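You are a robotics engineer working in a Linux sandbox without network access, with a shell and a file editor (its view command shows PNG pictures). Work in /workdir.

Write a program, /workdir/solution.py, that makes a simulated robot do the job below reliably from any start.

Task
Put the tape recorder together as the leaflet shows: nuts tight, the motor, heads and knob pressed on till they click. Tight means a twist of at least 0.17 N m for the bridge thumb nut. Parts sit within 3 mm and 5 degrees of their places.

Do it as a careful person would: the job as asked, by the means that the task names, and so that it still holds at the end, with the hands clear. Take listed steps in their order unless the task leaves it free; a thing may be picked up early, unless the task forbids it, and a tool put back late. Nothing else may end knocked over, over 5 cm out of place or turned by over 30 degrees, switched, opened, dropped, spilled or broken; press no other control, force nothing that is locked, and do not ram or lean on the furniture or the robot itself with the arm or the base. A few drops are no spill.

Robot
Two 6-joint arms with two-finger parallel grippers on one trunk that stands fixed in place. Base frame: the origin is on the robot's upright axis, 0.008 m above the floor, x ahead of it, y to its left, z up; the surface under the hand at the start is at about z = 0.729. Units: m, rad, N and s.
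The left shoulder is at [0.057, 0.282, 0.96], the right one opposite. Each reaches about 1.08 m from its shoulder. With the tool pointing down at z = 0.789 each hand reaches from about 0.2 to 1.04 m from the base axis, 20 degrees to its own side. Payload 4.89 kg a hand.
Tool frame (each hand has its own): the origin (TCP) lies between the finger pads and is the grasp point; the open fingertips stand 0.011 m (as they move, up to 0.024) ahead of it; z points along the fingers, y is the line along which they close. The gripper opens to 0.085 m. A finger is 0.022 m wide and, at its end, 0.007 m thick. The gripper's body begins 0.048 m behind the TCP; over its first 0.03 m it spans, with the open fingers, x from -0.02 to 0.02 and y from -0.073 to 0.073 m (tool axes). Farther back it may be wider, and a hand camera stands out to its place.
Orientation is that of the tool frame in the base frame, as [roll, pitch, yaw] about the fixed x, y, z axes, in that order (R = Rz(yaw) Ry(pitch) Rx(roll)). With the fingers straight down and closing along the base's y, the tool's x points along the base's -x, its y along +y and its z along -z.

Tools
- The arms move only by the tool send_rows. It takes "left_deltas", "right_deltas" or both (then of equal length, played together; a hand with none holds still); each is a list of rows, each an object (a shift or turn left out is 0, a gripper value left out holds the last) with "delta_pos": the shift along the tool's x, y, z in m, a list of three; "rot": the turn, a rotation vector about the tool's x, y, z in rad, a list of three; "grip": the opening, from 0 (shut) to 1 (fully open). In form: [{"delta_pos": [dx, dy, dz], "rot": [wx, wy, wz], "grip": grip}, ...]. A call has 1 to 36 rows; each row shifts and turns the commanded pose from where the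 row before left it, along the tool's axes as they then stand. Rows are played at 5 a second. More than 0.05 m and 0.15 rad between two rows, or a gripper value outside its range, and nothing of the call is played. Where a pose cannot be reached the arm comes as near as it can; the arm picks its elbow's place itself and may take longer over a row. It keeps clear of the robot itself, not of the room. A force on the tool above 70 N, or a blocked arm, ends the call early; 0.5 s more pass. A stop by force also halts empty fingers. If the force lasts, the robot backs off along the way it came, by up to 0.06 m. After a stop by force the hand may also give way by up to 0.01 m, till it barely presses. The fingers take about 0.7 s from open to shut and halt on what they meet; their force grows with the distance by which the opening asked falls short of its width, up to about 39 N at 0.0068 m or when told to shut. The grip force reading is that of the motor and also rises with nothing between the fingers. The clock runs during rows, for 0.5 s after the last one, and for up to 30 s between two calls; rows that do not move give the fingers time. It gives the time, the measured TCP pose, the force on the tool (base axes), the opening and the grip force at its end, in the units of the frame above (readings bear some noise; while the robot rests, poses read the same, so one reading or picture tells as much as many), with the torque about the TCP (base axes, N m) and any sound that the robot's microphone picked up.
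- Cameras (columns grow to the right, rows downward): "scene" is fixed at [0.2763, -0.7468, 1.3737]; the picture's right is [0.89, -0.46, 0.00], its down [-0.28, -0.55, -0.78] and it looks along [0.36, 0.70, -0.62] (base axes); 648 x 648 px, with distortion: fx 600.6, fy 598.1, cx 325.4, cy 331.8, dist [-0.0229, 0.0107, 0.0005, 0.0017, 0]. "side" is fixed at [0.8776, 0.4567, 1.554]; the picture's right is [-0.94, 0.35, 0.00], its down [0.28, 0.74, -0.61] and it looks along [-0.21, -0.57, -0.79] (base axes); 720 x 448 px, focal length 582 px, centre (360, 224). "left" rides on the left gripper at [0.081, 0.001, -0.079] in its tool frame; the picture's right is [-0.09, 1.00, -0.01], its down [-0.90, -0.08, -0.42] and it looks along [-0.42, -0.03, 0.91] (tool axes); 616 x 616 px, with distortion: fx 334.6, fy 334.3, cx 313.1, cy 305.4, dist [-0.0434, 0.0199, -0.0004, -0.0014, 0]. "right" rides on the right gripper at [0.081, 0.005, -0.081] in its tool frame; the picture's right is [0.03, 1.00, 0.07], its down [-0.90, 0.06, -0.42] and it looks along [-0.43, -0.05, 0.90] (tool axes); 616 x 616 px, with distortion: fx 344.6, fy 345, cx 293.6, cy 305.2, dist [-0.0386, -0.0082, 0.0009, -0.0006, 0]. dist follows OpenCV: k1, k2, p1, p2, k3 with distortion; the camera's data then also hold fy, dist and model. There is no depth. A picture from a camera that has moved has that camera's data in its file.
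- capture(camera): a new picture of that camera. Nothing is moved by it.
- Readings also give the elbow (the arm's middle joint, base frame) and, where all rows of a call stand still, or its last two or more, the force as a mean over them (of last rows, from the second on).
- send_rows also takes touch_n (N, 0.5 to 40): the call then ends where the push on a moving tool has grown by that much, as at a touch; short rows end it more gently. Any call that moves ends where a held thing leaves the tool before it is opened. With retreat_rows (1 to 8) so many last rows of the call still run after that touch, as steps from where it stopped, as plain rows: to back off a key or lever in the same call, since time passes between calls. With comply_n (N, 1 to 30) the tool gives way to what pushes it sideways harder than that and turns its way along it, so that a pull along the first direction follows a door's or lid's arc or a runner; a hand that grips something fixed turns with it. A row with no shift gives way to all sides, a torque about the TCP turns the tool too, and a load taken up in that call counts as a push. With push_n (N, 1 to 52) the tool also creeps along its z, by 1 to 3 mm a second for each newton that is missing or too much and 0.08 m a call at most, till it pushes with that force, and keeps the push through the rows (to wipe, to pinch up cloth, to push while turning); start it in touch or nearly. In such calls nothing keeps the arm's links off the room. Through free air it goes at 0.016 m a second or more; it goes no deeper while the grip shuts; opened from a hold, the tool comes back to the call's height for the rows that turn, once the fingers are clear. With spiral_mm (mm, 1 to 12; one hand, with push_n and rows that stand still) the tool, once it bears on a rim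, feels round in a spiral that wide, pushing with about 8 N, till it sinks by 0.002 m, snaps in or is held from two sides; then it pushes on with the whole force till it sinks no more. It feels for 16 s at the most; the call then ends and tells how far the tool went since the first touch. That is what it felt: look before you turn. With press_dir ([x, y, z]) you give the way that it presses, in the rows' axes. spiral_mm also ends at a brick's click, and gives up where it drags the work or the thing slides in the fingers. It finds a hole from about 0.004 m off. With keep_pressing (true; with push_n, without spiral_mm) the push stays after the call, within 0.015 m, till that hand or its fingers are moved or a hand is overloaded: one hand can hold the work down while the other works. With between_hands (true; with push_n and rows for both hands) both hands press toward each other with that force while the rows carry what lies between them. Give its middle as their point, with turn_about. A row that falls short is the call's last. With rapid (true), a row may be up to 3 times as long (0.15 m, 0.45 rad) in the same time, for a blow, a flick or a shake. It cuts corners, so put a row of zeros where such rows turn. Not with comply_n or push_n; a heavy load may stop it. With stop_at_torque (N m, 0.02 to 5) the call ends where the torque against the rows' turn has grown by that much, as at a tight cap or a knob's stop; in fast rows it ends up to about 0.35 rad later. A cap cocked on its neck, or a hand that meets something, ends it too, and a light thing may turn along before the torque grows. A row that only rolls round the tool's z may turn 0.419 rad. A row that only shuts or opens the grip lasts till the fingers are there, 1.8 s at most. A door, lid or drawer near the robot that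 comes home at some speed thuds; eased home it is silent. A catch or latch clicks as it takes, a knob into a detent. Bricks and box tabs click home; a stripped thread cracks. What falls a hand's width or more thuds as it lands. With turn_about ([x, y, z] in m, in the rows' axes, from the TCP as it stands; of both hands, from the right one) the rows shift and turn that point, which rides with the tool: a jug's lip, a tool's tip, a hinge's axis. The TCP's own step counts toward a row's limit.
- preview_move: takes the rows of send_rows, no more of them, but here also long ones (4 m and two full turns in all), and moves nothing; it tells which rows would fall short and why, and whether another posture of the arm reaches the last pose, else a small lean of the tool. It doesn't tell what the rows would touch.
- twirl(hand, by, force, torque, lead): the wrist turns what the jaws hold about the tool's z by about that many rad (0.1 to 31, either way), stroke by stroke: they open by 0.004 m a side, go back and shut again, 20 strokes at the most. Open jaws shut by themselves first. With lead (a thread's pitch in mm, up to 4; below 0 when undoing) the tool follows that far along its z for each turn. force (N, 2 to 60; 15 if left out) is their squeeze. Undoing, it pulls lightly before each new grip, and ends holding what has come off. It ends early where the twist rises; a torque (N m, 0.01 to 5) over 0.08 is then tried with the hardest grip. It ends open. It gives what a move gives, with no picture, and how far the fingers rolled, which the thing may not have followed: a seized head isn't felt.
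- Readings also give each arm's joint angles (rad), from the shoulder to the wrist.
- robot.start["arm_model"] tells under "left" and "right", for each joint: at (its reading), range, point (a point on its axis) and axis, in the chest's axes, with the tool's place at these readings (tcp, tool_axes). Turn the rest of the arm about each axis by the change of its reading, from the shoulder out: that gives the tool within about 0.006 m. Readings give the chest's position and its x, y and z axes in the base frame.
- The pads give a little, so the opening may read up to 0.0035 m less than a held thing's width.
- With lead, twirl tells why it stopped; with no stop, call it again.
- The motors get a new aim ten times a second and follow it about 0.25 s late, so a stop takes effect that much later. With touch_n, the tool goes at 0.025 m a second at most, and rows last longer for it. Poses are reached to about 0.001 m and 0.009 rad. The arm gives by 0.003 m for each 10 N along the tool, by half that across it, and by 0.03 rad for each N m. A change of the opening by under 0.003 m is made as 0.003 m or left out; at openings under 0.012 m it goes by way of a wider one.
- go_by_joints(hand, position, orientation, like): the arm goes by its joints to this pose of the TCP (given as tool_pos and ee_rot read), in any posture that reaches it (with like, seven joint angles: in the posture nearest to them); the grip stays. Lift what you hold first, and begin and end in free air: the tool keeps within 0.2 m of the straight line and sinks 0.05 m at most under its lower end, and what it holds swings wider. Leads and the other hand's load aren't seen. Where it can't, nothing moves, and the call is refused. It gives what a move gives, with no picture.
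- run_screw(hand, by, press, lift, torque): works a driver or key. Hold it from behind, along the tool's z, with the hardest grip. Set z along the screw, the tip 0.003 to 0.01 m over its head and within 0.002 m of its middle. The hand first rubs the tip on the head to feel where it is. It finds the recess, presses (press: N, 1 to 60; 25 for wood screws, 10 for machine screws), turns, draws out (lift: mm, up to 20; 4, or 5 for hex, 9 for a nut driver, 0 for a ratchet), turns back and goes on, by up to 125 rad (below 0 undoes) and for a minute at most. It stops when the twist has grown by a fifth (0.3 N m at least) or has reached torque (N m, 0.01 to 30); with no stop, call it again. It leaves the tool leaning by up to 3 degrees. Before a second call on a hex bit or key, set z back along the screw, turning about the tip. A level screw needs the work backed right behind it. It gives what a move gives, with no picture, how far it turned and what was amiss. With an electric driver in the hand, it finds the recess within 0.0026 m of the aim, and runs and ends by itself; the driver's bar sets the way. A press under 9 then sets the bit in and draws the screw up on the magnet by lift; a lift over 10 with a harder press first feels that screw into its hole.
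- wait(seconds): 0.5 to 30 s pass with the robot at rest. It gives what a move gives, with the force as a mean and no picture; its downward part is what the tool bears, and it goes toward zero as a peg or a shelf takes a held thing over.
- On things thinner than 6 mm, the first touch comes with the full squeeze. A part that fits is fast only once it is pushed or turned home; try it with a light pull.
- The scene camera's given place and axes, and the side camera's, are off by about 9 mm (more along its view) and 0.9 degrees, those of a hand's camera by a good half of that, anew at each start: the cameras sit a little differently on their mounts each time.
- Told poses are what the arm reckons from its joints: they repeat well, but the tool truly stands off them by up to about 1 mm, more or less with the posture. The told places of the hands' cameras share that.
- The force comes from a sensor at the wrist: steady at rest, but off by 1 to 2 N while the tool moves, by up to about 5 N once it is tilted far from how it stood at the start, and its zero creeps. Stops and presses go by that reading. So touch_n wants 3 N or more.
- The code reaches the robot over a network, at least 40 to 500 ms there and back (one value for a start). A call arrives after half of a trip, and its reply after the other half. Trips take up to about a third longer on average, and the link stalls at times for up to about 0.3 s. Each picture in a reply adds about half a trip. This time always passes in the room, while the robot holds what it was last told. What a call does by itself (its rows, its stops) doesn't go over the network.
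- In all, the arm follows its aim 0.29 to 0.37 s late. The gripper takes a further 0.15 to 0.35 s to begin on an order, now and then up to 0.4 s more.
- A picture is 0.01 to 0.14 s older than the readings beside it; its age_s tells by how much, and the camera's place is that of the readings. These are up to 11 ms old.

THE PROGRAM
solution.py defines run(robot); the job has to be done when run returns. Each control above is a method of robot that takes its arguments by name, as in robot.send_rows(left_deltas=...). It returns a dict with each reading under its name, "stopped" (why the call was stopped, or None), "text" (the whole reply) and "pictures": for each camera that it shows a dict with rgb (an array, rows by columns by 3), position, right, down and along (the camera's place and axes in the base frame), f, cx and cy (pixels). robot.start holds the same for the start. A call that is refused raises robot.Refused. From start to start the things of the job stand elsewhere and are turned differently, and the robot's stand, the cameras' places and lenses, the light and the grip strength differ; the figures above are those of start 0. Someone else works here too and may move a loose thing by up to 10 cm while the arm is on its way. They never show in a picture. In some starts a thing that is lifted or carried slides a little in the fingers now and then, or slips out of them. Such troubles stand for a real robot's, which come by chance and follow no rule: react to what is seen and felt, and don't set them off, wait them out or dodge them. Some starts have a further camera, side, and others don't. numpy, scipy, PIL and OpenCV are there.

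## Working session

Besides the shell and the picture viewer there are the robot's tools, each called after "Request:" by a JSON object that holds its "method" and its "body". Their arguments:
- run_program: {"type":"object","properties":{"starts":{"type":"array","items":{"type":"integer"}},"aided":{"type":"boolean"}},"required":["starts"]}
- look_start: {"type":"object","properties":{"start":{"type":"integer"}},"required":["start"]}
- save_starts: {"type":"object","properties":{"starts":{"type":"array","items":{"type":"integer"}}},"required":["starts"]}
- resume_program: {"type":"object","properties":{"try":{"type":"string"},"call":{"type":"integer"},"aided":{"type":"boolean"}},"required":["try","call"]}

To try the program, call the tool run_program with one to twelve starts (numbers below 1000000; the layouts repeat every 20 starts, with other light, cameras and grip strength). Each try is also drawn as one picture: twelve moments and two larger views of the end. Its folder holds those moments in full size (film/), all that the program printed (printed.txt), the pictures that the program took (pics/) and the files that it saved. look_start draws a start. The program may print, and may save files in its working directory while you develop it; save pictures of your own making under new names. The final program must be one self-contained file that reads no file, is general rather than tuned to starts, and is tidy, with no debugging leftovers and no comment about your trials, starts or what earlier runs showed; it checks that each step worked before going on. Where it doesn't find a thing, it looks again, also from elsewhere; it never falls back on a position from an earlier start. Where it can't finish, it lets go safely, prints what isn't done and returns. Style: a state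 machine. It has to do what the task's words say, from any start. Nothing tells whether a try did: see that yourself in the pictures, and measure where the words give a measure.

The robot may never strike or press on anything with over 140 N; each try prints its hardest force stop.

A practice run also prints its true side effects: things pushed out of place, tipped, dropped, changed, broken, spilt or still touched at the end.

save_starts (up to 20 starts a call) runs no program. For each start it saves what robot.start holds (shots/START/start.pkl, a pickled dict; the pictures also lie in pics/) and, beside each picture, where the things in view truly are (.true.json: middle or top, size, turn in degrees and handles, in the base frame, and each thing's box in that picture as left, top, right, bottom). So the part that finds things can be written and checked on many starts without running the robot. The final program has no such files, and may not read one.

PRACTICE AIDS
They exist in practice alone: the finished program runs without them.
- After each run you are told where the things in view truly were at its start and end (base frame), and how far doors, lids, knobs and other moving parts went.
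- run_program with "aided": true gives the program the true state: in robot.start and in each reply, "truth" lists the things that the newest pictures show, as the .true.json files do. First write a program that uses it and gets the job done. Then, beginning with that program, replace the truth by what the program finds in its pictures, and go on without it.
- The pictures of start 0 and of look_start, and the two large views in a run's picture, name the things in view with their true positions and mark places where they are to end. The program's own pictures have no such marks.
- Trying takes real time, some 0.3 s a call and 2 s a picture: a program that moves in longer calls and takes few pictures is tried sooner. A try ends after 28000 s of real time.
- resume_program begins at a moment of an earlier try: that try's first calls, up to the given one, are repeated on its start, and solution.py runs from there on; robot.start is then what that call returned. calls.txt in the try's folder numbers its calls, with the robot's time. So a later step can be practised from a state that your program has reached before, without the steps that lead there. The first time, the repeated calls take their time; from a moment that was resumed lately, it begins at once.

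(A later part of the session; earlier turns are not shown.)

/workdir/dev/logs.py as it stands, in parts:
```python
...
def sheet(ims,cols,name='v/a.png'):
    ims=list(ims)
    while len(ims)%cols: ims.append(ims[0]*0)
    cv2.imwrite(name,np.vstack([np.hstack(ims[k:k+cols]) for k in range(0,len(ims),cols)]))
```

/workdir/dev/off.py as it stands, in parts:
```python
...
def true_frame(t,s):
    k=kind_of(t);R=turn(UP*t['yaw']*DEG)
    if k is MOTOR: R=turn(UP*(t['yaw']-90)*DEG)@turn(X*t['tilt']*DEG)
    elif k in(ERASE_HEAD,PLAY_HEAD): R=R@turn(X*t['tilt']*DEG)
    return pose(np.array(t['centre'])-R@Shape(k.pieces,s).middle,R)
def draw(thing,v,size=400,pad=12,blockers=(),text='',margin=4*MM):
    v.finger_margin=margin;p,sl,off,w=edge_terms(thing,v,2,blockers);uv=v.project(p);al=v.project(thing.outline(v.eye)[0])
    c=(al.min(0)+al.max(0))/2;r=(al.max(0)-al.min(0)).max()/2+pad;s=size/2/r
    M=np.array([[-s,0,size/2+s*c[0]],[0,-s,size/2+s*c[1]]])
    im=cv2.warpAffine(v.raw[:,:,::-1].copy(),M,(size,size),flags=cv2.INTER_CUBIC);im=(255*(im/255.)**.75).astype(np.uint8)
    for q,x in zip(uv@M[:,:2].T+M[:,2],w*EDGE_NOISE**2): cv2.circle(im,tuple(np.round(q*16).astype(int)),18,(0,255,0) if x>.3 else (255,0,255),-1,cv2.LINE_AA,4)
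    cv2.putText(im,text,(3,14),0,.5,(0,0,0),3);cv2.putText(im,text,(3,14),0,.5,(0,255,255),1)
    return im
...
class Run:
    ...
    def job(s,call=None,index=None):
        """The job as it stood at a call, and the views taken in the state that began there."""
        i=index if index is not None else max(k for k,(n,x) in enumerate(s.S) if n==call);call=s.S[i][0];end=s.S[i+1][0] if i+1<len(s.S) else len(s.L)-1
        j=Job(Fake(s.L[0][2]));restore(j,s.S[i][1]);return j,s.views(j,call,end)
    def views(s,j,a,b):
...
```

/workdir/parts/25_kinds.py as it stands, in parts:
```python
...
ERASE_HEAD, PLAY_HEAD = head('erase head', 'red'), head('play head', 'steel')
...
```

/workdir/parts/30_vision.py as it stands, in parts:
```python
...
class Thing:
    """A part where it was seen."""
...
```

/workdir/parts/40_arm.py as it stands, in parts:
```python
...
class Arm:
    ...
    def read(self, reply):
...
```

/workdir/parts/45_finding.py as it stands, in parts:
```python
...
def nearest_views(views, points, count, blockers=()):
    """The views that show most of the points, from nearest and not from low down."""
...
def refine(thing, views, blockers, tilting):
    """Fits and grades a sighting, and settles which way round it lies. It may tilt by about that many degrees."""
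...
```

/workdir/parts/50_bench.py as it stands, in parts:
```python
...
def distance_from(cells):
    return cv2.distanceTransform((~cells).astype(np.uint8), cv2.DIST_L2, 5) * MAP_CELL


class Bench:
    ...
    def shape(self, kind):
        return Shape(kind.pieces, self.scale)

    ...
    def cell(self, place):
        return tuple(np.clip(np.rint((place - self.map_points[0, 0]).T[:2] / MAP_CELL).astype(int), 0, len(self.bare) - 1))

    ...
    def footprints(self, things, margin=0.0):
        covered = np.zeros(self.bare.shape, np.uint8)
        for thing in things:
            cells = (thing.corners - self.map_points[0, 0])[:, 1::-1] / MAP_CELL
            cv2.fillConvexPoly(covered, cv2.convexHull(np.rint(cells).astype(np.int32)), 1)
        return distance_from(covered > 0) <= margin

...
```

```bash
cd /workdir && cat parts/45_finding.py parts/25_kinds.py
```

```text
# ---------------------------------------------------------------------------------------------------- finding things

def nearest_views(views, points, count, blockers=()):
    """The views that show most of the points, from nearest and not from low down."""
    middle, worth = points.mean(axis=0), {}
    for view in views:
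        if len(views) == 1 or angle_between(view.eye - middle, UP) < 66 * DEG:
            share = (view.shows(points) & in_sight(points + UP * 0.003, view.eye, blockers)).mean()
            if share > 0.3:
                worth[view] = share ** 2 / np.linalg.norm(view.eye - middle)
    return sorted(worth, key=worth.get, reverse=True)[:count]


def grade(thing, views, blockers=()):
    """Scores the thing where it is, by the better of the nearest views that show it."""
    scores = []
    for view in nearest_views(views, thing.corners[::3], 4, blockers):
        cell = np.clip(np.linalg.norm(view.eye - thing.middle) / 330, 0.6 * MM, 1.2 * MM)
        patch = Overhead(view, thing.middle, 1.2 * MM, thing.shape.extent + 0.015, cell)
        scores.append(patch.likeness(thing, blockers).max())
    thing.score = float(sum(sorted(scores)[-3:]) / np.clip(len(scores), 2 if len(views) > 3 else 1, 3))
    return thing


def edge_matches(thing, views, blockers):
    """From zero to one, how well the views bear out each point of the thing's edges that they should show."""
    return np.concatenate([[], *[edge_terms(thing, view, 3, blockers)[3] for view in views]]) * EDGE_NOISE ** 2


def shading(thing, view):
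    """How much darker than their surroundings a view shows the marks and sockets that the thing turns to it."""
    shape, total = thing.shape, 0.0
    for piece, middle, half in zip(shape.pieces, shape.middles, shape.halves):
        if piece.paint == SHADE:
            ring = np.unique([way for way in AROUND * (half > 0) if way.any()], axis=0)
            points = apply(thing.frame, middle + ring * np.array([0.65 * half, half + 1.2 * MM])[:, None])
            facing = abs(unit(view.eye - thing.middle) @ thing.frame[:3, half.argmin()])
            if facing > 0.2 and not thing.hides(points[0], view.eye).any():
                inner, outer = np.log(view.sample(view.project(points)).max(axis=2) + 10)
                total += facing * (np.median(outer) - inner.mean() - 0.02)
    return total


def evidence(thing, views, blockers=()):
    """Counts for the thing each of its edges and marks that the views show, and against it each that they lack."""
    return (edge_matches(thing, views, blockers) - 0.25).sum() + 100 * sum(shading(thing, view) for view in views)


def support(things, views, blockers=()):
    """The share of the things' edges that the views bear out; few edges in sight count for less."""
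    matches = np.concatenate([edge_matches(thing, views, {*things, *blockers} - {thing}) for thing in things])
    return matches.sum() / (len(matches) + 10)


def rim_sightings(view, middle, span, scales):
    """Where the case's red rim may lie in a view: poses with their scales, either way round."""
    patch = Overhead(view, middle + UP * WASHER * MM, span, 0.165, 1.3 * MM, 3)
    red = cv2.dilate(patch.paint('red'), np.ones((7, 7), np.uint8))
    steps = np.linspace(-0.9, 0.9, 10)
    square = np.array([(a, b, 0) for step in steps for side in (-1, 1) for a, b in ((step, side), (side, step))])
    found = []
    for scale, yaw in itertools.product(scales, np.arange(0, 180, 3) * DEG):
        frame = pose(patch.middle, turn(UP * yaw))
        rim, inside = (patch.slide([red] * len(square), apply(frame, square * size * scale * MM))
                       for size in ((114.5, 79, 0), (102, 66, 0)))
        score, shift = patch.peak(cv2.GaussianBlur(rim - inside, (0, 0), 0.7))
        found.append((score, shift, yaw, scale))
    score, shift, yaw, scale = max(found, key=lambda entry: entry[0])
    return [(pose(middle + shift, turn(UP * (yaw + flip))), scale) for flip in (0, np.pi) if score > 0.25]


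def find_case(views, middle, span, scales):
    """The likeliest case in any of the views, with its scale."""
    found = [(Thing(CASE, None, None), 1.0)]
    for view in views:
        for frame, scale in rim_sightings(view, middle, span, scales):
            case = lock_on(Thing(CASE, Shape(CASE.pieces, scale), frame), view, 0.008, 0.012)
            found.append((grade(case, [view]), scale))
    return max(found, key=lambda entry: entry[0].score)


def pad_terms(view, reach):
    """The edges of the open finger pads that stand out against the table."""
    tip = tip_reach(view.gap) - 0.4 * MM
    edges = [((-10.6 * MM, 0, tip + z * MM), UP) for z in np.linspace(-33, -6, 10)]
    edges += [((x * MM, 0, tip), X) for x in np.linspace(-6, 6, 8)]
    points = np.array([point + Y * side * view.gap / 2 for side in (-1, 1) for point, _ in edges])
    ways = np.array([way for _, way in edges] * 2)
    points = apply(view.tool, points)
    return (points, *view.measure(points, ways @ view.tool[:3, :3].T, reach))


def lock_on(case, view, span, depth):
    """The case as this view alone shows it, within a level span and a depth of where it is thought to be."""
    patch = Overhead(view, case.frame[:3, 3] + UP * WASHER * MM, span, 0.17, 1.3 * MM)
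    lifts = np.outer(np.arange(-depth, depth + 1e-6, 0.003), unit(view.eye - case.middle))
    _, shift, lift = max([(*patch.peak(patch.likeness(case.at(shifted(case.frame, lift)))), lift) for lift in lifts],
                         key=lambda entry: entry[0])
    return fit(case.at(shifted(case.frame, shift + lift)), [view], (4, 4, 4, 1, 1, 2), reaches=(3, 3, 2, 2, 2))


def calibrate(arm, views, case, scale):
    """Finds how a hand's camera sits on its bracket, from the case and the finger pads; gives the case and its scale.

    The unknowns are the case's pose and scale, the camera's seat, and a small error of the arm in each view.
    """
    spreads = [0.03] * 3 + [0.002, 0.002, 0.1, 0.05] + [0.005] * 3 + [0.01] * 3 + ([3e-4] * 3 + [7e-4] * 3) * len(views)
    values, first_frame, first_told = np.zeros(len(spreads)), case.frame, [view.told for view in views]
    for pad_reach in (0, 0, 10, 7, 5, 3, 2, 2):
        terms = []
        for index, view in enumerate(views):
            seen = case if pad_reach else lock_on(case, view, 0.025, 0.006 if values.any() else 0.03)
            points, slopes, offsets, weights = edge_terms(seen, view, 2)
            thought = apply(case.frame @ inverse(seen.frame), points)
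            columns = np.zeros((len(points), len(values)))
            columns[:, :6] = motion_columns(thought, slopes, case.frame)
            columns[:, 6] = (slopes * (thought - case.frame[:3, 3])).sum(axis=1)
            columns[:, 7:13] = columns[:, 13 + 6 * index:19 + 6 * index] = -motion_columns(thought, slopes, view.frame)
            terms.append((columns, offsets + (slopes * (points - thought)).sum(axis=1), weights))
            if pad_reach:
                points, slopes, offsets, weights = pad_terms(view, pad_reach)
                columns = np.zeros((len(points), len(values)))
                columns[:, 7:13] = -motion_columns(points, slopes, view.frame)
                terms.append((columns, offsets, weights / len(views)))
        values = solve(terms, values, spreads)
        case = Thing(CASE, Shape(CASE.pieces, scale * (1 + values[6])), first_frame @ motion(values))
        arm.camera_fix = motion(values[7:])
        for index, view in enumerate(views):
            told = first_told[index] @ motion(values[13 + 6 * index:])
            view.tool, view.told = told @ inverse(view.told) @ view.tool, told
    return case, scale * (1 + values[6])


def learn_mat_colour(arm, views, level):
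    places = np.array([(x, y, level) for x in np.arange(0.45, 0.85, 0.01) for y in np.arange(-0.3, 0.3, 0.01)])
    arm.mat_colour = np.median(np.vstack([view.sample(view.project(places))[view.shows(places)]
                                          for view in views if view.arm is arm]), axis=0)


def resting_pose(shape, axes, place):
    """The pose of a shape so turned that lies with its middle over a place."""
    middle = axes @ shape.middle
    return pose(place - np.array([middle[0], middle[1], (shape.edge_points @ axes[2]).min()]), axes)


def sightings(patch, kind, shape, rests, level, blockers=()):
    """The likeliest few poses of a kind in a patch, on a top at that level."""
    if not patch.has(kind.key_paint):
        return []
    found = []
    for rest in rests:
        yaws = full_circle(91 if kind is BRIDGE else 1 if kind.is_round and rest % 180 == 0 else 24)
        frames = [resting_pose(shape, turn(UP * yaw) @ turn(X * rest * DEG), (*patch.middle[:2], level)) for yaw in yaws]
        stack = np.array([patch.likeness(Thing(kind, shape, frame), blockers) for frame in frames])
        scores = stack.max(axis=0)
        for _ in range(2):
            score, shift = patch.peak(scores)
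            row, column = np.unravel_index(scores.argmax(), scores.shape)
            if score > 0.08:
                found.append(Thing(kind, shape, shifted(frames[stack[:, row, column].argmax()], shift), score))
            cv2.circle(scores, (int(column), int(row)), int(0.015 / patch.cell), 0, -1)
    return found


def thin_out(things, count):
    """The best of the things, each well away from the better ones or lying another way."""
    kept = []
    for thing in sorted(things, key=lambda thing: -thing.score):
        if all(apart(thing.middle, other.middle) > 0.01 or angle_between(thing.frame[:3, 2], other.frame[:3, 2]) > 0.5
               for other in kept):
            kept.append(thing)
    return kept[:count]


class Space:
    """Places where a part's middle may be, with patches of some views in which it is looked for at all of them."""

    def __init__(self, places, views, shape, cell, stride=1):
        self.places, self.middle = places, (places.min(axis=0) + places.max(axis=0)) / 2
        span = np.ptp(places[:, :2], axis=0).max() / 2 + np.ptp(places[:, 2]) * 0.7
        self.patches = [Overhead(view, self.middle, span, 1.5 * shape.extent + 0.01, cell, stride) for view in views]
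        self.cells = [np.rint((patch.cells(places) + patch.span) / stride).clip(0, 2 * patch.span // stride).astype(int)
                      for patch in self.patches]

    def best(self, thing, blockers=()):
        """The thing, turned as it is, at the place where the views together show it best."""
        thing = thing.at(shifted(thing.frame, self.middle - thing.middle))
        scores = np.mean([patch.likeness(thing, blockers)[tuple(cells.T)]
                          for patch, cells in zip(self.patches, self.cells)], axis=0)
        return replace(thing, frame=shifted(thing.frame, self.places[scores.argmax()] - self.middle), score=scores.max())


def lattice(middle, halves, step):
    """Points, a step apart, that fill a box."""
    ranges = [np.arange(-round(half / step), round(half / step) + 1) * step for half in halves]
    return middle + np.stack(np.meshgrid(*ranges), axis=-1).reshape(-1, 3)


def any_turns(kind):
    """Turns that cover the ways in which a part can lie or lean."""
    if kind is BRIDGE:
        return [turn(UP * yaw) @ turn(X * tilt * DEG) for yaw in full_circle(91) for tilt in (0, 25, -25)]
    return [turn(UP * yaw) @ turn(X * tilt) @ turn(UP * roll) for tilt in np.arange(0, max(kind.rests) + 1, 22.5) * DEG
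            for yaw in full_circle(max(1, round(20 * np.sin(tilt)))) for roll in full_circle(1 if kind.is_round else 6) / 2]


def propped(thing, views, blockers):
    """The thing lifted and tilted as the views together show it best, for it may lie on something or lean on it."""
    stride = 1 + (thing.shape.extent > 0.03)
    space = Space(lattice(thing.middle, [0.007 * stride] * 3, stride * MM), views, thing.shape, MM, stride)
    reach = np.abs(thing.shape.edge_points - thing.shape.middle).max(axis=0)
    steps = np.diag(np.minimum(0.003 / np.sqrt(reach @ reach - reach ** 2), 8 * DEG))[:2 if thing.kind.is_round else 3]
    best, last = space.best(thing, blockers), None
    while best is not last:
        last = best
        best = max(last, *[space.best(last.turned(turn(step * times)), blockers) for step in steps for times in (1, -1, 2, -2)],
                   key=lambda each: each.score)
    return best


def refine(thing, views, blockers, tilting):
    """Fits and grades a sighting, and settles which way round it lies. It may tilt by about that many degrees."""
    near = nearest_views(views, thing.corners[::3], 5, blockers)
    twins = [thing.turned(turn(np.array(angles) * DEG)) for angles in thing.kind.twins]
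    if thing.kind is BRIDGE and near:
        twins = [fit(propped(twin, near[:3], blockers), near, (5, 5, 5, 10, 10, 5), blockers, (7, 6, 5, 4, 3, 2, 2))
                 for twin in twins]
    else:
        twins = [fit(twin, near, (3, 3, 1, tilting, tilting, 8), blockers) for twin in twins]
    return grade(max(twins, key=lambda twin: evidence(twin, near, blockers)), views, blockers)


def locate(thing, views, blockers):
    """The thing as close views show it near its supposed place, whichever way it lies."""
    likely = [thing]
    if thing.kind is not BRIDGE:
        space = Space(lattice(thing.middle, (0.012, 0.012, 0.006), MM), views, thing.shape, 0.8 * MM)
        likely += thin_out([space.best(thing.at(pose(axes=axes)), blockers) for axes in any_turns(thing.kind)], 3)
        likely += [propped(each, views, blockers) for each in likely]
    likely = [refine(each, views, blockers, 4) for each in likely]
    least = 0.75 * max(each.score for each in likely)
    return max((each for each in likely if each.score >= least), key=lambda each: evidence(each, views, blockers))


def in_fingers(part, view):
    """How well the view shows a held part, and the part as it sits between the fingers, where it may have slid."""
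    axes, view.loads, view.finger_margin = view.tool[:3, :3], [], 0.7 * MM

    def fitted(slide, freedom, doubt):
        seen = fit(part.at(shifted(part.frame, axes @ slide * MM)), [view], (*freedom, 0.2, 0.3, 0.3), axes=axes)
        return support([seen], [view]) - doubt, seen

    return max(fitted(0 * UP, (0.6, 0.2, 0.2), 0), *[fitted(UP * slide, (0.3, 0.2, 3), 0.04) for slide in range(-10, 11, 2)],
               *[fitted(X * slide, (3, 0.2, 0.3), 0.12) for slide in range(-8, 9, 2)], key=lambda entry: entry[0])


def standing_points(views, level):
    """Points high above the table, such as the leaflet's print, from features that two views share."""
    finder, matcher = cv2.SIFT_create(700), cv2.BFMatcher()
    features = []
    for view in views:
        keys, codes = finder.detectAndCompute(view.image.mean(axis=2).astype(np.uint8), None)
        if len(keys) > 1:
            features.append((view, view.rays(np.array([key.pt for key in keys])), codes))
    points = [np.empty((0, 3))]
    for (first, rays, codes), (second, other_rays, other_codes) in itertools.combinations(features, 2):
        base = second.eye - first.eye
        if first.arm is not second.arm or not 0.06 < np.linalg.norm(base) < 0.3:
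            continue
        pairs = np.array([(best.queryIdx, best.trainIdx) for best, rival in matcher.knnMatch(codes, other_codes, 2)
                          if best.distance < 0.75 * rival.distance], int).reshape(-1, 2)
        ours, theirs = rays[pairs[:, 0]], other_rays[pairs[:, 1]]
        normals = np.cross(ours, theirs)
        sines = np.maximum(np.linalg.norm(normals, axis=1), 1e-6)
        ranges = (np.cross(base, theirs) * normals).sum(axis=1) / sines ** 2
        meet = (np.abs(normals @ base) / sines < 2 * MM) & (sines > 0.12) & (ranges > 0.13) & (ranges < 0.8)
        points.append(first.eye + ours[meet] * ranges[meet, None])
    points = np.vstack(points)
    points = np.unique(np.round(points[(points[:, 2] > level + 0.045) & (points[:, 2] < level + 0.35)] / 0.008), axis=0)
    return 0.008 * points[cKDTree(points).query_ball_point(points, 4, return_length=True) >= 4]


def leaning_boards(points, level):
    """Points that fill leaning boards such as the leaflet, and points beside these, where the boards may still reach."""
    chance, step = np.random.default_rng(0), 0.012
    boards, fringes = [np.empty((0, 3))], [np.empty((0, 3))]
    while len(points) >= 18:
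        trios = points[chance.integers(len(points), size=(600, 3))]
        normals = unit(np.cross(trios[:, 1] - trios[:, 0], trios[:, 2] - trios[:, 0]))
        leaning = (np.abs(np.abs(normals[:, 2]) - 0.5) < 0.2) & (normals[:, 0] * normals[:, 2] < -0.2)
        on_planes = (np.abs(((points - trios[:, :1]) * normals[:, None]).sum(axis=2)) < 0.007) & leaning[:, None]
        face = points[on_planes[on_planes.sum(axis=1).argmax()]]
        if len(face) < 18:
            break
        middle = face.mean(axis=0)
        normal = np.linalg.svd(face - middle)[2][2]
        along = unit(np.cross(UP, normal))
        slope = np.cross(normal, along)
        lanes = np.unique(np.rint((face - middle) @ along / step)[:, None] + np.arange(-4, 5))
        sure = np.isin(lanes - 3, lanes) & np.isin(lanes + 3, lanes)
        feet = middle - slope * (middle[2] - level) / slope[2] + np.outer(lanes * step, along)
        for part, rise in itertools.product((1, 0.6, 0.3), np.arange(0, 0.33, step)):
            boards.append(feet[sure] + slope * (1, 1, part) * rise)
            fringes.append(feet[~sure] + slope * (1, 1, part) * rise)
        points = points[np.abs((points - middle) @ normal) > 0.02]
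    return np.vstack(boards), np.vstack(fringes)


# --------------------------------------------------------------------------------------------------- the kit's parts
# Sizes are in mm for a kit of scale one. The case's x points to the right and its y to the back.

ROUND = 36
SHADE = 'shade'  # the paint of a mark or socket, which is only darker than the face around it
DECK, WASHER, PILLAR, PLATE = 32.0, 33.0, 52.6, 4.0
SUPPLY, TAKE_UP, MOTOR_HOLE = (-50.1, 42.4), (50.1, 42.4), (-28.0, -4.0)
IDLER_PIN, FLYWHEEL_PIN, KNOB_PIN = (-6.4, -11.55), (34.0, -26.0), (98.1, 6.1)
STUDS = ((-72.0, -40.0), (72.0, -40.0))
BRIDGE_MIDDLE = (0.0, -38.0)
BRIDGE_HOLES, GUIDE_PINS = ((-72.0, -2.0), (72.0, -2.0)), ((-52.0, 13.0), (56.0, 13.0))
CAPSTAN_HOLE, ROLLER_PIN, ERASE_PEG, PLAY_PEG = (34.0, 12.0), (34.0, -1.0), (-28.0, 8.0), (0.0, 8.0)


@dataclass(eq=False)
class Kind:
    """A sort of part."""
    name: str
    pieces: list  # the first is the one to grip
    key_paint: str
    rests: tuple = (0,)  # the tilts about its x at which it may lie, the usual one first
    twins: tuple = ((0, 0, 0),)  # the turns after which only small marks tell it from itself
    spins: int = ROUND  # in how many turns about its axis it is the same
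    tips: float = 2.0  # how high above its foot the fingertips grip it when it stands
    ledge: float = 0.0  # the height of a shoulder that the fingers can't pass

    @property
    def is_round(self):
        return self.spins == ROUND


def pin(place, top):
    return [Round(6.2, WASHER, WASHER, '', *place), Round(2.95, WASHER, top - 2.3, '', *place),
            Round(2.0, top - 2.3, top, '', *place, outlined=False)]


def stud(place):
    return [Round(5.8, DECK, PILLAR, '', *place), Round(3.0, PILLAR, 67.5, '', *place),
            Round(2.0, 67.5, 69.5, '', *place, outlined=False)]


def head(name, paint):
    marks = [Block(3, 0, 5, 13, SHADE, y=side * 6.5) for side in (-1, 1)]
    pieces = [Block(17, 13, 0, 17, paint), Block(12, 8, 0, 0, SHADE), *marks]
    return Kind(name, pieces, paint, (90, 0), tuple((0, roll, 0) for roll in range(0, 360, 90)), spins=2, tips=5)


def bore(radius, height, paint=''):
    return [Round(radius, level, level, paint) for level in (0, height)]


def wheel(name, radius, height, core, paint, hole):
    faces = [*bore(core, height, paint), *bore(hole, height)]
    return Kind(name, [Round(radius, 0, height, 'black'), *faces], 'black', (0, 90), tips=5.5)


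def reel(name, paint, core):
    pieces = [Round(29, 0, 1.5, ''), Round(29, 10.5, 12, paint), core, Round(3.6, 12, 12, '')]
    return Kind(name, pieces, paint, (0, 90), tips=-0.3)


CASE = Kind('case', [
    Block(225.7, 154.6, 0, DECK, 'cream', y=0.4, outlined=False), Block(225.7, 154.6, DECK, DECK, '', y=0.4),
    Block(232.1, 161, 32.9, 32.9, '', y=0.4), Round(13.4, DECK, DECK, '', *MOTOR_HOLE),
    *[Block(3.2, 161, 0, 32.9, 'red', side * 114.45, 0.4, False) for side in (-1, 1)],
    *[Block(232.1, 3.2, 0, 32.9, 'red', 0, 0.4 + side * 78.9, False) for side in (-1, 1)],
    *pin(SUPPLY, 72), *pin(TAKE_UP, 72), *pin(IDLER_PIN, 49.5), *pin(FLYWHEEL_PIN, 45.5), *pin(KNOB_PIN, 46.5),
    *stud(STUDS[0]), *stud(STUDS[1])], 'red', spins=1)
BRIDGE = Kind('bridge', [
    Block(168, 42, 0, PLATE, 'dark'), Round(3.95, PLATE, PLATE, '', *CAPSTAN_HOLE),
    *[Round(3.6, PLATE, PLATE, '', *place) for place in BRIDGE_HOLES],
    *[Round(2.75, PLATE, 18, '', *place) for place in (*GUIDE_PINS, ROLLER_PIN)],
    *[Round(2.0, 18, 20, '', *place, outlined=False) for place in (*GUIDE_PINS, ROLLER_PIN)],
    *[Block(9, 5, PLATE, 11.5, '', *place) for place in (ERASE_PEG, PLAY_PEG)]],
    'dark', twins=((0, 0, 0), (0, 0, 180)), spins=1, tips=-1.2)
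FLYWHEEL = Kind('flywheel', [Round(26.7, 0, 14, 'brass'), Round(3, 14, 40, ''), Round(2, 40, 42, '', outlined=False)],
                'brass', (0, 131, 180))
MOTOR = Kind('motor', [Round(6.8, 24, 38, 'brass'), Round(15.7, 22, 24, 'steel'), Round(13, 0, 22, 'steel')],
             'brass', (82, 0, 180), tips=25, ledge=25)
PLATTER = Kind('platter', [Round(19.7, 0, 12, 'blue'), Round(8.6, 12, 18, 'blue'), *bore(3.1, 18)], 'blue', (0, 90, 180))
NUT = Kind('thumb nut', [Round(10.5, 5, 15, 'steel'), Round(7, 0, 5, 'steel'), *bore(3.3, 15)],
           'steel', (0, 90, 180), tips=6.5)
GUIDE = Kind('tape guide', [Round(6.5, 0, 1.9, 'green'), Round(5.5, 1.9, 12.1, 'green', outlined=False),
                            Round(6.5, 12.1, 14, 'green'), *bore(3.65, 14)], 'green', (0, 90), tips=7)
KNOB = Kind('knob', [Round(10, 0, 16, 'orange'), Round(8.5, 16, 17, 'orange', outlined=False), Round(4, 0, 0, '')],
            'orange', (0, 90), ((0, 0, 0), (180, 0, 0)), tips=4)
IDLER, ROLLER = wheel('idler', 15, 12, 10.8, 'yellow', 3.9), wheel('pinch roller', 9.25, 12.7, 5.7, 'brass', 3.65)
ERASE_HEAD, PLAY_HEAD = head('erase head', 'red'), head('play head', 'steel')
FULL_REEL = reel('full reel', 'tan', Round(27, 1.5, 10.5, '', outlined=False))
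EMPTY_REEL = reel('empty reel', 'white', Round(11, 1.5, 10.5, '', outlined=False))


class Fastening(Enum):
    NONE = auto()
    CLICK = auto()
    THREAD = auto()


@dataclass(eq=False)
class Step:
    """A part's seat on the case or on the bridge, and how high above it the part's foot meets the pin or hole."""
    kind: Kind
    holder: Kind
    place: tuple
    level: float
    entry: float
    fastening: Fastening = Fastening.NONE
    slide: float = 0.0  # how far it slides down its pin by itself, as the fingers have no room lower down


LEAFLET = [
    Step(MOTOR, CASE, MOTOR_HOLE, 10, 22, Fastening.CLICK), Step(FLYWHEEL, CASE, FLYWHEEL_PIN, WASHER, 13),
    Step(IDLER, CASE, IDLER_PIN, WASHER + 1, 16),
    Step(PLATTER, CASE, SUPPLY, WASHER, 39), Step(PLATTER, CASE, TAKE_UP, WASHER, 39),
    Step(BRIDGE, CASE, BRIDGE_MIDDLE, PILLAR, 23),
    *[Step(NUT, CASE, place, PILLAR + PLATE, 13, Fastening.THREAD) for place in STUDS],
    Step(PLAY_HEAD, BRIDGE, PLAY_PEG, PLATE, 8, Fastening.CLICK),
    Step(ERASE_HEAD, BRIDGE, ERASE_PEG, PLATE, 8, Fastening.CLICK),
    *[Step(GUIDE, BRIDGE, place, PLATE, 16, slide=8.5) for place in GUIDE_PINS],
    Step(ROLLER, BRIDGE, ROLLER_PIN, PLATE, 19, slide=9),
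    Step(EMPTY_REEL, CASE, TAKE_UP, 51, 21), Step(FULL_REEL, CASE, SUPPLY, 51, 21),
    Step(KNOB, CASE, KNOB_PIN, WASHER, 14, Fastening.CLICK)]
```

```bash
cd /workdir && cat parts/30_vision.py dev/logs.py; cat dev/c4.py
```

```text
# ---------------------------------------------------------------------------------------------------------- pictures

EDGE_NOISE = 0.7  # pixels
FAINT = 0.018  # the slope of the log brightness, per cell, below which an edge is lost in the grain
DIRECTIONS = 12
COMPASS = np.array([(np.cos(angle), np.sin(angle), 0) for angle in full_circle(16) + np.pi / 16])
AROUND = np.array(list(itertools.product((-1, 0, 1), repeat=3)))
ANY = (-999, 999)
SOFTNESS = (7, 0.12, 0.2)
PAINTS = {  # ranges of hue, saturation and brightness, where the mat is a grey of brightness one
    'red': ((-16, 10), (0.33, 1), ANY), 'orange': ((12, 33), (0.55, 1), ANY), 'tan': ((14, 36), (0.25, 0.6), ANY),
    'brass': ((29, 54), (0.33, 1), ANY), 'yellow': ((34, 58), (0.45, 1), ANY), 'green': ((118, 158), (0.22, 1), ANY),
    'blue': ((204, 228), (0.38, 1), ANY), 'cream': (ANY, (0, 0.2), (0.6, 9)), 'steel': (ANY, (0, 0.13), (0.3, 9)),
    'white': (ANY, (0, 0.1), (0.7, 9)), 'dark': (ANY, (0, 0.2), (0, 1.1)), 'black': (ANY, ANY, (0, 0.5))}


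class View:
    """A picture of a hand's camera, with the state of that hand."""

    def __init__(self, picture, arm, finger_margin):
        self.arm, self.tool, self.gap = arm, arm.tool.copy(), arm.gap
        self.fingers, self.finger_margin, self.loads = Shape(finger_pieces(arm.gap)), finger_margin, []
        self.image = cv2.GaussianBlur(np.asarray(picture['rgb'], np.float32), (0, 0), 0.7)
        axes = np.column_stack([picture['right'], picture['down'], picture['along']])
        self.told = pose(picture['position'], Rotation.from_matrix(axes).as_matrix())
        self.focal = np.array([picture['f'], picture.get('fy', picture['f'])])
        self.centre = np.array([picture['cx'], picture['cy']])
        self.lens = np.asarray(picture.get('dist', np.zeros(5)), float)

    @property
    def frame(self):
        return self.told @ self.arm.camera_fix

    @property
    def eye(self):
        return self.frame[:3, 3]

    def project(self, points):
        points = apply(inverse(self.frame), points)
        depth = np.maximum(points[..., 2], 1e-3)
        x, y = np.clip(points[..., 0] / depth, -1.5, 1.5), np.clip(points[..., 1] / depth, -1.5, 1.5)
        k1, k2, p1, p2, k3 = self.lens
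        square = x * x + y * y
        radial = 1 + square * (k1 + square * (k2 + square * k3))
        return np.stack([x * radial + 2 * p1 * x * y + p2 * (square + 2 * x * x),
                         y * radial + 2 * p2 * x * y + p1 * (square + 2 * y * y)], axis=-1) * self.focal + self.centre

    def rays(self, pixels):
        plane = cv2.undistortPoints(((pixels - self.centre) / self.focal)[:, None], np.eye(3), self.lens)[:, 0]
        return unit(np.column_stack([plane, np.ones(len(plane))])) @ self.frame[:3, :3].T

    def shows(self, points):
        """Which points lie in the picture, clear of the fingers and of what they hold."""
        to_tool, pixels = inverse(self.tool), self.project(points)
        return ((pixels > 6) & (pixels < np.array(self.image.shape[1::-1]) - 7)).all(axis=1) \
            & ~self.fingers.hides(apply(to_tool, points), apply(to_tool, self.eye), self.finger_margin) \
            & in_sight(points, self.eye, self.loads)

    def sample(self, pixels):
        places = np.asarray(pixels, np.float32).reshape(len(pixels), -1, 2)
        colours = cv2.remap(self.image, places, None, cv2.INTER_CUBIC, borderMode=cv2.BORDER_REPLICATE)
        return colours.reshape(*pixels.shape[:-1], 3)

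    def snap(self, pixels, normals, reach):
        """How far along each normal the nearest clear edge lies, in pixels, and how much that is worth."""
        steps = np.arange(-reach - 1, reach + 1.01, 0.5)
        along = normals[:, ::-1] * (1, -1)
        places = pixels[:, None, None] + steps[:, None, None] * normals[:, None, None] \
            + np.array([[-1], [0], [1]]) * along[:, None, None]
        profile = self.sample(places).mean(axis=2)
        slope = np.linalg.norm(profile[:, 2:] - profile[:, :-2], axis=2)
        before, peak, after, steps = slope[:, :-2], slope[:, 1:-1], slope[:, 2:], steps[2:-2]
        merit = np.where((peak >= before) & (peak > after), np.sqrt(peak) * np.exp(-0.7 * (steps / reach) ** 2), 0)
        best = np.arange(len(pixels)), merit.argmax(axis=1)
        before, peak, after, found = before[best], peak[best], after[best], merit[best] > 0
        offsets = np.where(found, steps[best[1]] + (before - after) / 4 / np.minimum(before - 2 * peak + after, -1e-6), 0)
        return offsets, found * peak ** 2 / (peak ** 2 + 64) / (1 + (offsets / (0.3 * reach)) ** 2)

    def measure(self, points, ways, reach):
        """For points on edges: pixels gained across the edge per metre moved, pixels missing, and weights."""
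        pixels = self.project(points)
        slopes = np.stack([self.project(points + axis * 1e-5) - pixels for axis in np.eye(3)], axis=1) / 1e-5
        along = (slopes * ways[:, :, None]).sum(axis=1)
        normals = unit(along)[:, ::-1] * (1, -1)
        offsets, weights = self.snap(pixels, normals, reach) if len(points) else (np.zeros(0), np.zeros(0))
        return (slopes * normals[:, None]).sum(axis=2), offsets, weights / EDGE_NOISE ** 2


@dataclass(eq=False)
class Thing:
    """A part where it was seen."""
    kind: Kind
    shape: Shape
    frame: np.ndarray
    score: float = 0.0

    @property
    def middle(self):
        return apply(self.frame, self.shape.middle)

    @property
    def tilt(self):
        return angle_between(self.frame[:3, 2], UP)

    @property
    def corners(self):
        return apply(self.frame, self.shape.edge_points)

    def at(self, frame):
        return Thing(self.kind, self.shape, frame)

    def turned(self, axes):
        """The thing turned in its own frame, about its middle."""
        return self.at(self.frame @ pose(self.shape.middle, axes) @ pose(-self.shape.middle))

    def hides(self, points, eye, margin=-0.1 * MM):
        back = inverse(self.frame)
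        return self.shape.hides(apply(back, points), apply(back, eye), margin)

    def outline(self, eye):
        """The points and directions of the edges that the thing turns to the eye."""
        eye = apply(inverse(self.frame), eye)
        points, ways = self.shape.edges(eye)
        seen = ~self.shape.hides(points, eye)
        return apply(self.frame, points[seen]), ways[seen] @ self.frame[:3, :3].T


def in_sight(points, eye, blockers):
    seen = np.ones(len(points), bool)
    for blocker in blockers:
        seen &= ~blocker.hides(points, eye, 0.8 * MM)
    return seen


def edge_terms(thing, view, reach, blockers=()):
    points, ways = thing.outline(view.eye)
    seen = view.shows(points) & in_sight(points, view.eye, blockers)
    return (points[seen], *view.measure(points[seen], ways[seen], reach))


def motion_columns(points, slopes, frame):
    """What a small shift and turn in a frame does to the edges' offsets."""
    return np.hstack([slopes @ frame[:3, :3], np.cross(points - frame[:3, 3], slopes) @ frame[:3, :3]])


def motion(values):
    return pose(values[:3], turn(values[3:6]))


def solve(terms, values, spreads):
    """One step of weighted least squares, with the values drawn toward zero by their spreads."""
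    columns, offsets, weights = (np.concatenate(column) for column in zip(*terms))
    stiffness = 1 / np.asarray(spreads) ** 2
    return values + np.linalg.solve(columns.T @ (columns * weights[:, None]) + np.diag(stiffness),
                                    columns.T @ (offsets * weights) - stiffness * values)


def fit(thing, views, freedom, blockers=(), reaches=(4, 3, 2, 2), axes=np.eye(3)):
    """Moves the thing till its edges lie on those in the views. Its freedom is in mm and degrees, along the axes."""
    pivot, first, values = pose(thing.middle, axes), thing.frame, np.zeros(6)
    for reach in reaches if views else ():
        terms = []
        for view in views:
            points, slopes, offsets, weights = edge_terms(thing, view, reach, blockers)
            terms.append((motion_columns(points, slopes, pivot), offsets, weights))
        values = solve(terms, values, np.array(freedom) * np.repeat((MM, DEG), 3))
        thing.frame = pivot @ motion(values) @ inverse(pivot) @ first
    return thing


class Overhead:
    """A patch of a view, redrawn as from straight above, in which a thing's likeness can be slid about."""

    def __init__(self, view, middle, span, margin, cell, stride=1):
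        self.view, self.middle, self.cell, self.stride = view, np.array(middle, float), cell, stride
        self.span, self.margin = int(span / cell), int(margin / cell)
        steps = np.arange(-self.span - self.margin, self.span + self.margin + 1) * cell
        self.grid = self.middle + steps[:, None, None] * X + steps[:, None] * Y
        coarse = self.grid[::4, ::4]
        shown = view.shows(coarse.reshape(-1, 3)).reshape(coarse.shape[:2])
        self.shown = cv2.resize(shown.astype(np.float32), self.grid.shape[:2]) > 0.99
        self.colours = np.maximum(view.sample(view.project(self.grid)) / view.arm.mat_colour, 0.01).astype(np.float32)
        self.paints = {}

    def paint(self, name):
        """How well each cell's hue, saturation and brightness suit a paint."""
        if name not in self.paints:
            hue, saturation, brightness = cv2.split(cv2.cvtColor(self.colours, cv2.COLOR_RGB2HSV))
            match = 1.0
            for value, (low, high), soft in zip(((hue + 60) % 360 - 60, saturation, brightness), PAINTS[name], SOFTNESS):
                match = match * np.clip(1 + np.minimum(value - low, high - value) / soft, 0, 1)
            self.paints[name] = np.where(self.shown, match, np.float32(0.4))
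        return self.paints[name]

    def has(self, name):
        """Whether something with edges shows a paint."""
        return cv2.blur(self.paint(name) * (1 - self.plain) * self.shown, (7, 7)).max() > 0.15

    def contrast(self):
        """The products of the colour slopes along x and y, without those of soft shadows."""
        levels = np.log(self.colours + 0.15)
        levels = cv2.GaussianBlur(levels, (0, 0), 0.6) - cv2.GaussianBlur(levels, (0, 0), 4)
        along_x, along_y = np.gradient(levels, axis=(0, 1))
        return [(a * b).sum(axis=2) for a, b in ((along_x, along_x), (along_x, along_y), (along_y, along_y))]

    def plain(self):
        xx, _, yy = self.contrast
        return np.where(self.shown, 1 / (1 + ((xx + yy) / (3 * FAINT) ** 2) ** 2), np.float32(0.7))

    def edges(self):
        """For each direction, how clearly an edge runs that way through each cell."""
        xx, xy, yy = self.contrast
        whole = (xx + yy + FAINT ** 2 + 0.3 * cv2.GaussianBlur(xx + yy, (0, 0), 2.5)) / 1.1
        maps = []
        for angle in np.arange(DIRECTIONS) * np.pi / DIRECTIONS:
            cosine, sine = float(np.cos(angle)), float(np.sin(angle))
            across = (xx * sine ** 2 - 2 * xy * sine * cosine + yy * cosine ** 2) / whole
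            clear = np.where(self.shown, np.minimum(across, 1) ** 3, np.float32(0.25))
            maps.append(cv2.dilate(clear, np.ones((2 * self.stride - 1,) * 2)))
        return maps

    def cells(self, points):
        """Where the points appear, in cells from the middle."""
        eye = self.view.eye
        rays = points - eye
        return (eye + rays * (self.middle[2] - eye[2]) / rays[:, 2:] - self.middle)[:, :2] / self.cell

    def slide(self, maps, points):
        """The mean of the maps at the points, for every level shift within the span."""
        size, stride = 2 * self.span + 1, self.stride
        corners = np.clip(np.rint(self.cells(points)).astype(int) + self.margin, 0, 2 * self.margin)
        total = np.zeros((size, size), np.float32)[::stride, ::stride].copy()
        for values, (row, column) in zip(maps, corners.tolist()):
            total += values[row:row + size:stride, column:column + size:stride]
        return total / max(len(points), 1)

    def likeness(self, thing, blockers=()):
        """How much the patch looks like the thing, by its edges, paints and plain surroundings, for every shift."""
        eye = self.view.eye
        points, ways = thing.outline(eye)
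        seen = in_sight(points, eye, blockers)
        runs = self.cells(points[seen] + ways[seen] * 1e-4) - self.cells(points[seen])
        directions = np.rint(heading(runs.T) / np.pi * DIRECTIONS).astype(int) % DIRECTIONS
        scores = self.slide([self.edges[direction] for direction in directions], points[seen])
        spots = apply(thing.frame, thing.shape.spots)
        seen = ~thing.hides(spots, eye) & in_sight(spots, eye, blockers)
        for name in PAINTS.keys() & set(thing.shape.paints[seen]):
            scores *= 0.15 + 0.85 * self.slide(itertools.repeat(self.paint(name)),
                                               spots[seen & (thing.shape.paints == name)])
        around = points[(self.cells(points) @ COMPASS[:, :2].T).argmax(axis=0)] + COMPASS * 6 * self.cell
        return scores * (0.3 + 0.7 * self.slide(itertools.repeat(self.plain), around))

    def peak(self, scores):
        """The best score and the shift that gives it."""
        index = np.unravel_index(scores.argmax(), scores.shape)
        return float(scores[index]), np.append((np.array(index) * self.stride - self.span) * self.cell, 0)
import pickle,cv2,numpy as np,glob
def load(run):
    if not run.startswith('runs'): run=glob.glob('runs/%s*'%run)[0] if '_' not in run else 'runs/'+run
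    out=[];f=open(run+'/log.pkl','rb')
    while True:
        try: out.append(pickle.load(f))
        except (EOFError,pickle.UnpicklingError): return out
def pic(rec):
    side=rec[1]['camera'];p=dict(rec[2]['pictures'][side]);p['rgb']=cv2.imdecode(p['rgb'],1);return p
def sheet(ims,cols,name='v/a.png'):
    ims=list(ims)
    while len(ims)%cols: ims.append(ims[0]*0)
    cv2.imwrite(name,np.vstack([np.hstack(ims[k:k+cols]) for k in range(0,len(ims),cols)]))
exec(open('dev/off.py').read())
out={}
for run in SURVEYS[int(sys.argv[1])::2]:
    arms,views,truth,case,sc=setup(run);z=case.frame[2,3];t0=time.time()
    b=Bench();b.level=z;b.scale=sc;b.assembly=[case];b.chart(views);t1=time.time()
    F=[];S=b.search
    def srch(*a): F.extend(S(*a));return F
    b.search=srch
    b.take_stock([s.kind for s in LEAFLET],views,distance_from(b.mat)<.035);del b.search
    line=run[14:]+' '
    for k in list(NAMES.values())[1:]:
        c=[t for t in b.loose if t.kind is k];tr=[t for t in truth if kind_of(t) is k]
        good=[next((t for t in c if apart(u['centre'],t.middle)<.004),None) for u in tr] if tr else c[:1];miss=None in good or not good;good=[g for g in good if g];bad=[t for t in F if t.kind is k and all(apart(t.middle,g.middle)>.01 for g in good) and (t in b.loose or b.is_new(t))]
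        flip=any(abs(wrapped(heading(g.frame[:3,0])-heading(true_frame(u,sc)[:3,0])))>.3 for g,u in zip(good,tr)) and not k.is_round
        line+='%s %s%s%s/%s|'%(k.name.split()[0][:3],','.join('%.0f'%(100*t.score) for t in good),'!!' if miss else '','F' if flip else '','%.0f'%(100*bad[0].score) if bad else '')
        if k is BRIDGE and good: line+='t%.0f:%d|'%(good[0].tilt/DEG,tr[0]['tilt'])
    print(line,'%.0f+%.0fs'%(t1-t0,time.time()-t1),len(b.boards),flush=True)
    pickle.dump((b.level,b.scale,b.bare,b.mat,(b.boards,b.fringes),[(t.kind.name,t.frame) for t in b.things]),open('dev/bench%s.pkl'%run[14:],'wb'))
```

```bash
cd /workdir && cat > /tmp/a.py <<'E'
exec(open('dev/off.py').read())
R=Run('018_start15')
j,_=R.job(70,index=3); V=R.views(j,0,70)
b=j.bench
print([(t.kind.name,t.middle) for t in b.loose])
tr=[t for v in V for t in v.truth or [] if 'play' in t['name']];print(tr[0])
T=Thing(PLAY_HEAD,b.shape(PLAY_HEAD),true_frame(tr[0],b.scale))
F=[t for t in b.loose if t.kind is PLAY_HEAD][0]
print(refine(T,V,b.assembly,1).score, distance_from(b.mat)[b.cell(T.middle)],distance_from(b.mat)[b.cell(F.middle)])
ims=[draw(T,v,300,40) for v in nearest_views(V,T.corners,4)]
while len(ims)<4: ims.append(ims[0]*0)
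ims+=[draw(F,v,300,60) for v in nearest_views(V,F.corners,3)]
m=np.dstack([b.bare*150,b.mat*150,b.footprints(b.things)*255]).astype(np.uint8)[::-1,::-1]
ims.append(cv2.resize(m,(300,300)))
sheet(ims,4)
E
python /tmp/a.py; ls runs/018_start15 runs/018_start15/film | head -40
```

```text
[('knob', array([0.6, 0.2, 0.7])), ('flywheel', array([0.7, 0.4, 0.8])), ('empty reel', array([0.6, 0.3, 0.7])), ('thumb nut', array([0.5, 0.2, 0.7])), ('full reel', array([ 0.6, -0.2,  0.7])), ('platter', array([ 0.7, -0.1,  0.7])), ('pinch roller', array([0.4, 0.4, 0.7])), ('idler', array([ 0.5, -0.1,  0.7])), ('platter', array([0.5, 0.1, 0.7])), ('thumb nut', array([0.7, 0.2, 0.7])), ('erase head', array([ 0.6, -0.1,  0.7])), ('bridge', array([ 0.6, -0.1,  0.7])), ('tape guide', array([ 0.6, -0.2,  0.7])), ('tape guide', array([ 0.8, -0.2,  0.7])), ('motor', array([0.7, 0.3, 0.7])), ('play head', array([ 1. , -0.1,  0.7]))]
{'name': 'play head', 'centre': [0.864, -0.232, 0.739], 'size': [0.017, 0.013, 0.017], 'yaw': 50.0, 'tilt': 90, 'foot_top_z': [0.732, 0.746]}
0.24967054526011148 0.0 0.0
runs/018_start15:
calls.txt
film
film.png
log.pkl
pics
printed.txt
snaps.pkl
solution.py
trace.txt

runs/018_start15/film:
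00_0s.png
01_50s.png
02_154s.png
03_249s.png
04_385s.png
05_734s.png
06_917s.png
07_1258s.png
08_1562s.png
09_1932s.png
10_2655s.png
11_2884s.png
```

View /workdir/v/a.png

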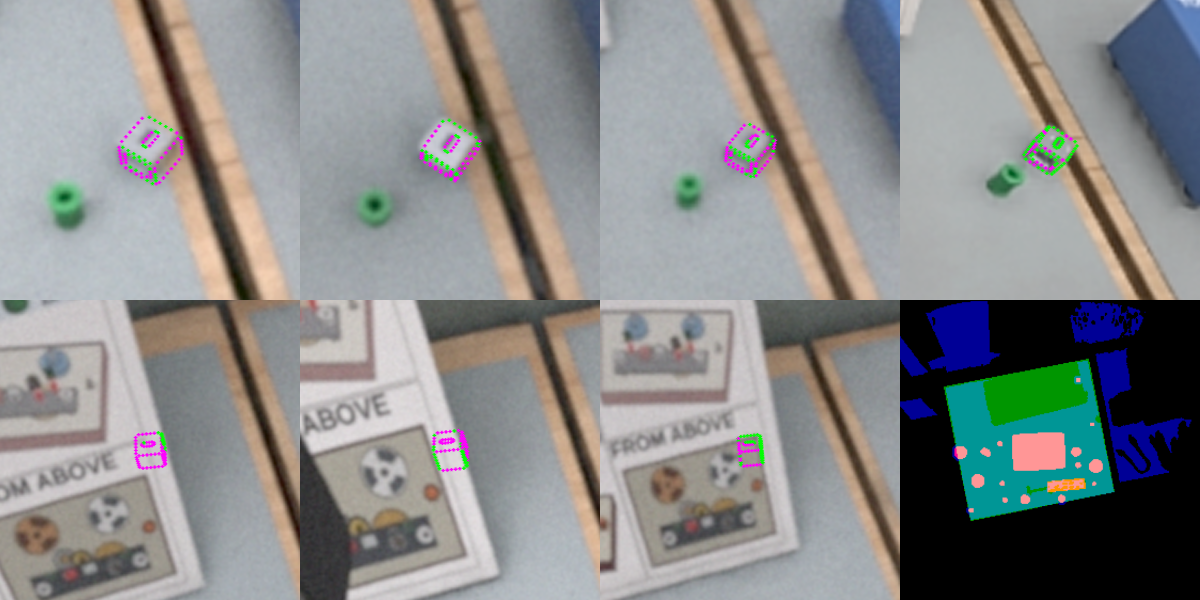

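```bash
cd /workdir && grep -B3 -A3 "INSERT>RECOVER" runs/018_start3/trace.txt | cut -c1-260; echo; sed -n 3,6p runs/018_start4/trace.txt | cut -c1-300; grep "knob " runs/018_start4/trace.txt | grep -v stock | cut -c1-260; grep -ho "INSPECT>GRASP: loc s0\.[0-9]*" runs/01[5-8]*/trace.txt | sed 's/.*loc s//' | sort | head -12 | tr '\n' ' '; echo;  grep -ho "INSPECT>HUNT: loc s0\.[0-9]*" runs/01[5-8]*/trace.txt | sed 's/.*loc s//' | sort | tail -8 | tr '\n' ' '; grep "INSPECT>INSPECT" runs/018_start15/trace.txt | cut -c1-200
```

```text
652 t1259 tape guide AIM>INSERT: case (-0.4 -1.3 0.6) 0.1 s0.57 ; case (0.5 0.0 -0.0) -0.1 s0.62 ; fit brid (0.2 -0.1 0.1) <-0.0 -0.1 -0.1>; held s0.34 (-0.1 -0.0 -6.0) TRUE (-0.5 -0.4 -0.0) t0 y0
661 t1275 tape guide INSERT>AIM: settle1 (-0.2 0.3 0.4); sink 5.0T; sink 5.0T; sink 5.0T; spiral10 dz-0.1 F[0. 0. 1.]; sink 4.9T TRUE (0.5 1.6 -10.0) t4 y0
668 t1287 tape guide AIM>INSERT: case (-0.3 0.3 -0.2) 0.2 s0.56 ; case (0.2 -0.1 -0.1) -0.1 s0.61 ; fit brid (-0.1 0.0 -0.5) <-0.1 0.1 0.1>; held s0.28 (0.1 0.1 0.0) TRUE (-0.3 -0.5 -0.5) t4 y0
677 t1304 tape guide INSERT>RECOVER: settle1 (-0.3 0.4 -0.3); sink 4.6; sink 4.7T; sink 4.7T; spiral10 dz-0.1 F[-1.  0.  1.]; sink 4.6T TRUE (0.7 1.5 -4.5) t3 y0
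684 t1305 tape guide RECOVER>SET_DOWN:  TRUE (0.7 0.5 16.5) t3 y0
685 t1317 tape guide SET_DOWN>INSPECT: sink 3.5T TRUE (-1.4 0.1 -0.8) t0 y0
690 t1328 tape guide INSPECT>GRASP: loc s0.54 (-0.5 -0.2 -0.4) tilt 1 turn 1; plan 0.3 right seat g0.0 lean 1>0 0s TRUE (-0.9 0.3 -0.4) t0 y0

70 t102 motor TAKE_STOCK>CHOOSE: stock 16 idle 0.75 plat 0.71 plat 0.68 eras 0.66 play 0.66 empt 0.65 thum 0.64 flyw 0.63 pinc 0.62 full 0.60 brid 0.52 tape 0.51 tape 0.47 thum 0.46 knob 0.35
70 t102 motor CHOOSE>TAKE_STOCK: 
70 t217 motor TAKE_STOCK>CHOOSE: case (0.1 0.0 -0.2) 0.1 s0.68 ; stock 16 plat 0.72 idle 0.70 plat 0.70 flyw 0.68 thum 0.67 pinc 0.65 eras 0.65 knob 0.55 empt 0.55 play 0.54 full 0.51 brid 0.48 thum 0.48 tape 0.47 tape 0.47 moto 0.39
128 t217 motor CHOOSE>INSPECT: 
880 t1837 knob CHOOSE>INSPECT: 
880 t1853 knob INSPECT>GRASP: loc s0.60 (0.5 -0.4 -0.2) tilt 0 turn 2; plan 0.5 left seat g0.0 lean 0>0 0s
888 t1869 knob GRASP>RECOVER: fit knob (0.1 -0.1 0.0) <-0.1 -0.0 -0.0>; s0.58
894 t1871 knob RECOVER>INSPECT: 
895 t1883 knob INSPECT>GRASP: loc s0.60 (0.2 -0.0 0.0) tilt 0 turn 0; plan 1.2 left seat g1.0 lean 15>15 2s
903 t1901 knob GRASP>AIM: fit knob (0.1 -0.0 -0.0) <-0.0 -0.0 -0.0>; s0.53
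911 t1917 knob AIM>INSERT: case (0.4 -0.1 0.3) -0.1 s0.52 ; case (-0.1 -0.1 -0.0) 0.1 s0.54 ; held s0.48 (-0.3 0.2 0.0)
920 t1932 knob INSERT>CHECK: settle1 (0.3 0.3 0.7); sink 4.3; push15 dz-0.1 F[ 1.  0. 15.]; push22 dz-0.2 F[-2.  2. 22.]; push30 dz-4.0 F[-3.  2. 25.]
927 t1943 knob CHECK>PRESS: case (0.0 -0.0 0.1) -0.0 s0.57 ; fit knob (-0.6 0.1 0.7) <0.1 -0.2 0.0>; s0.49
935 t1961 knob PRESS>CHECK: sink 3.7T; push15 dz-0.2 F[-1.  1. 15.]; push25 dz-0.3 F[-2.  2. 26.]; HEARD snap; push35 dz-0.9 F[-7.  4. 34.] CLICK
943 t1972 knob CHECK>CHOOSE: case (-0.1 0.2 -0.0) 0.0 s0.59 ; fit knob (-0.1 0.0 1.0) <0.0 -0.1 -0.0>; s0.51
0.22 0.23 0.23 0.24 0.24 0.25 0.26 0.27 0.27 0.30 0.34 0.36 
0.16 0.17 0.17 0.18 0.18 0.19 0.20 0.20 906 t2506 play head INSPECT>INSPECT: loc s0.22 (-15.0 -14.0 1.9) tilt 44 turn 129; plan inf 0s TRUE (183.3 -258.9 -71.6) t90 y-44
1023 t2796 play head INSPECT>INSPECT: loc s0.28 (2.7 5.6 -7.9) tilt 90 turn 91; plan inf 1s TRUE (205.7 -265.0 -38.3) t90 y47
```

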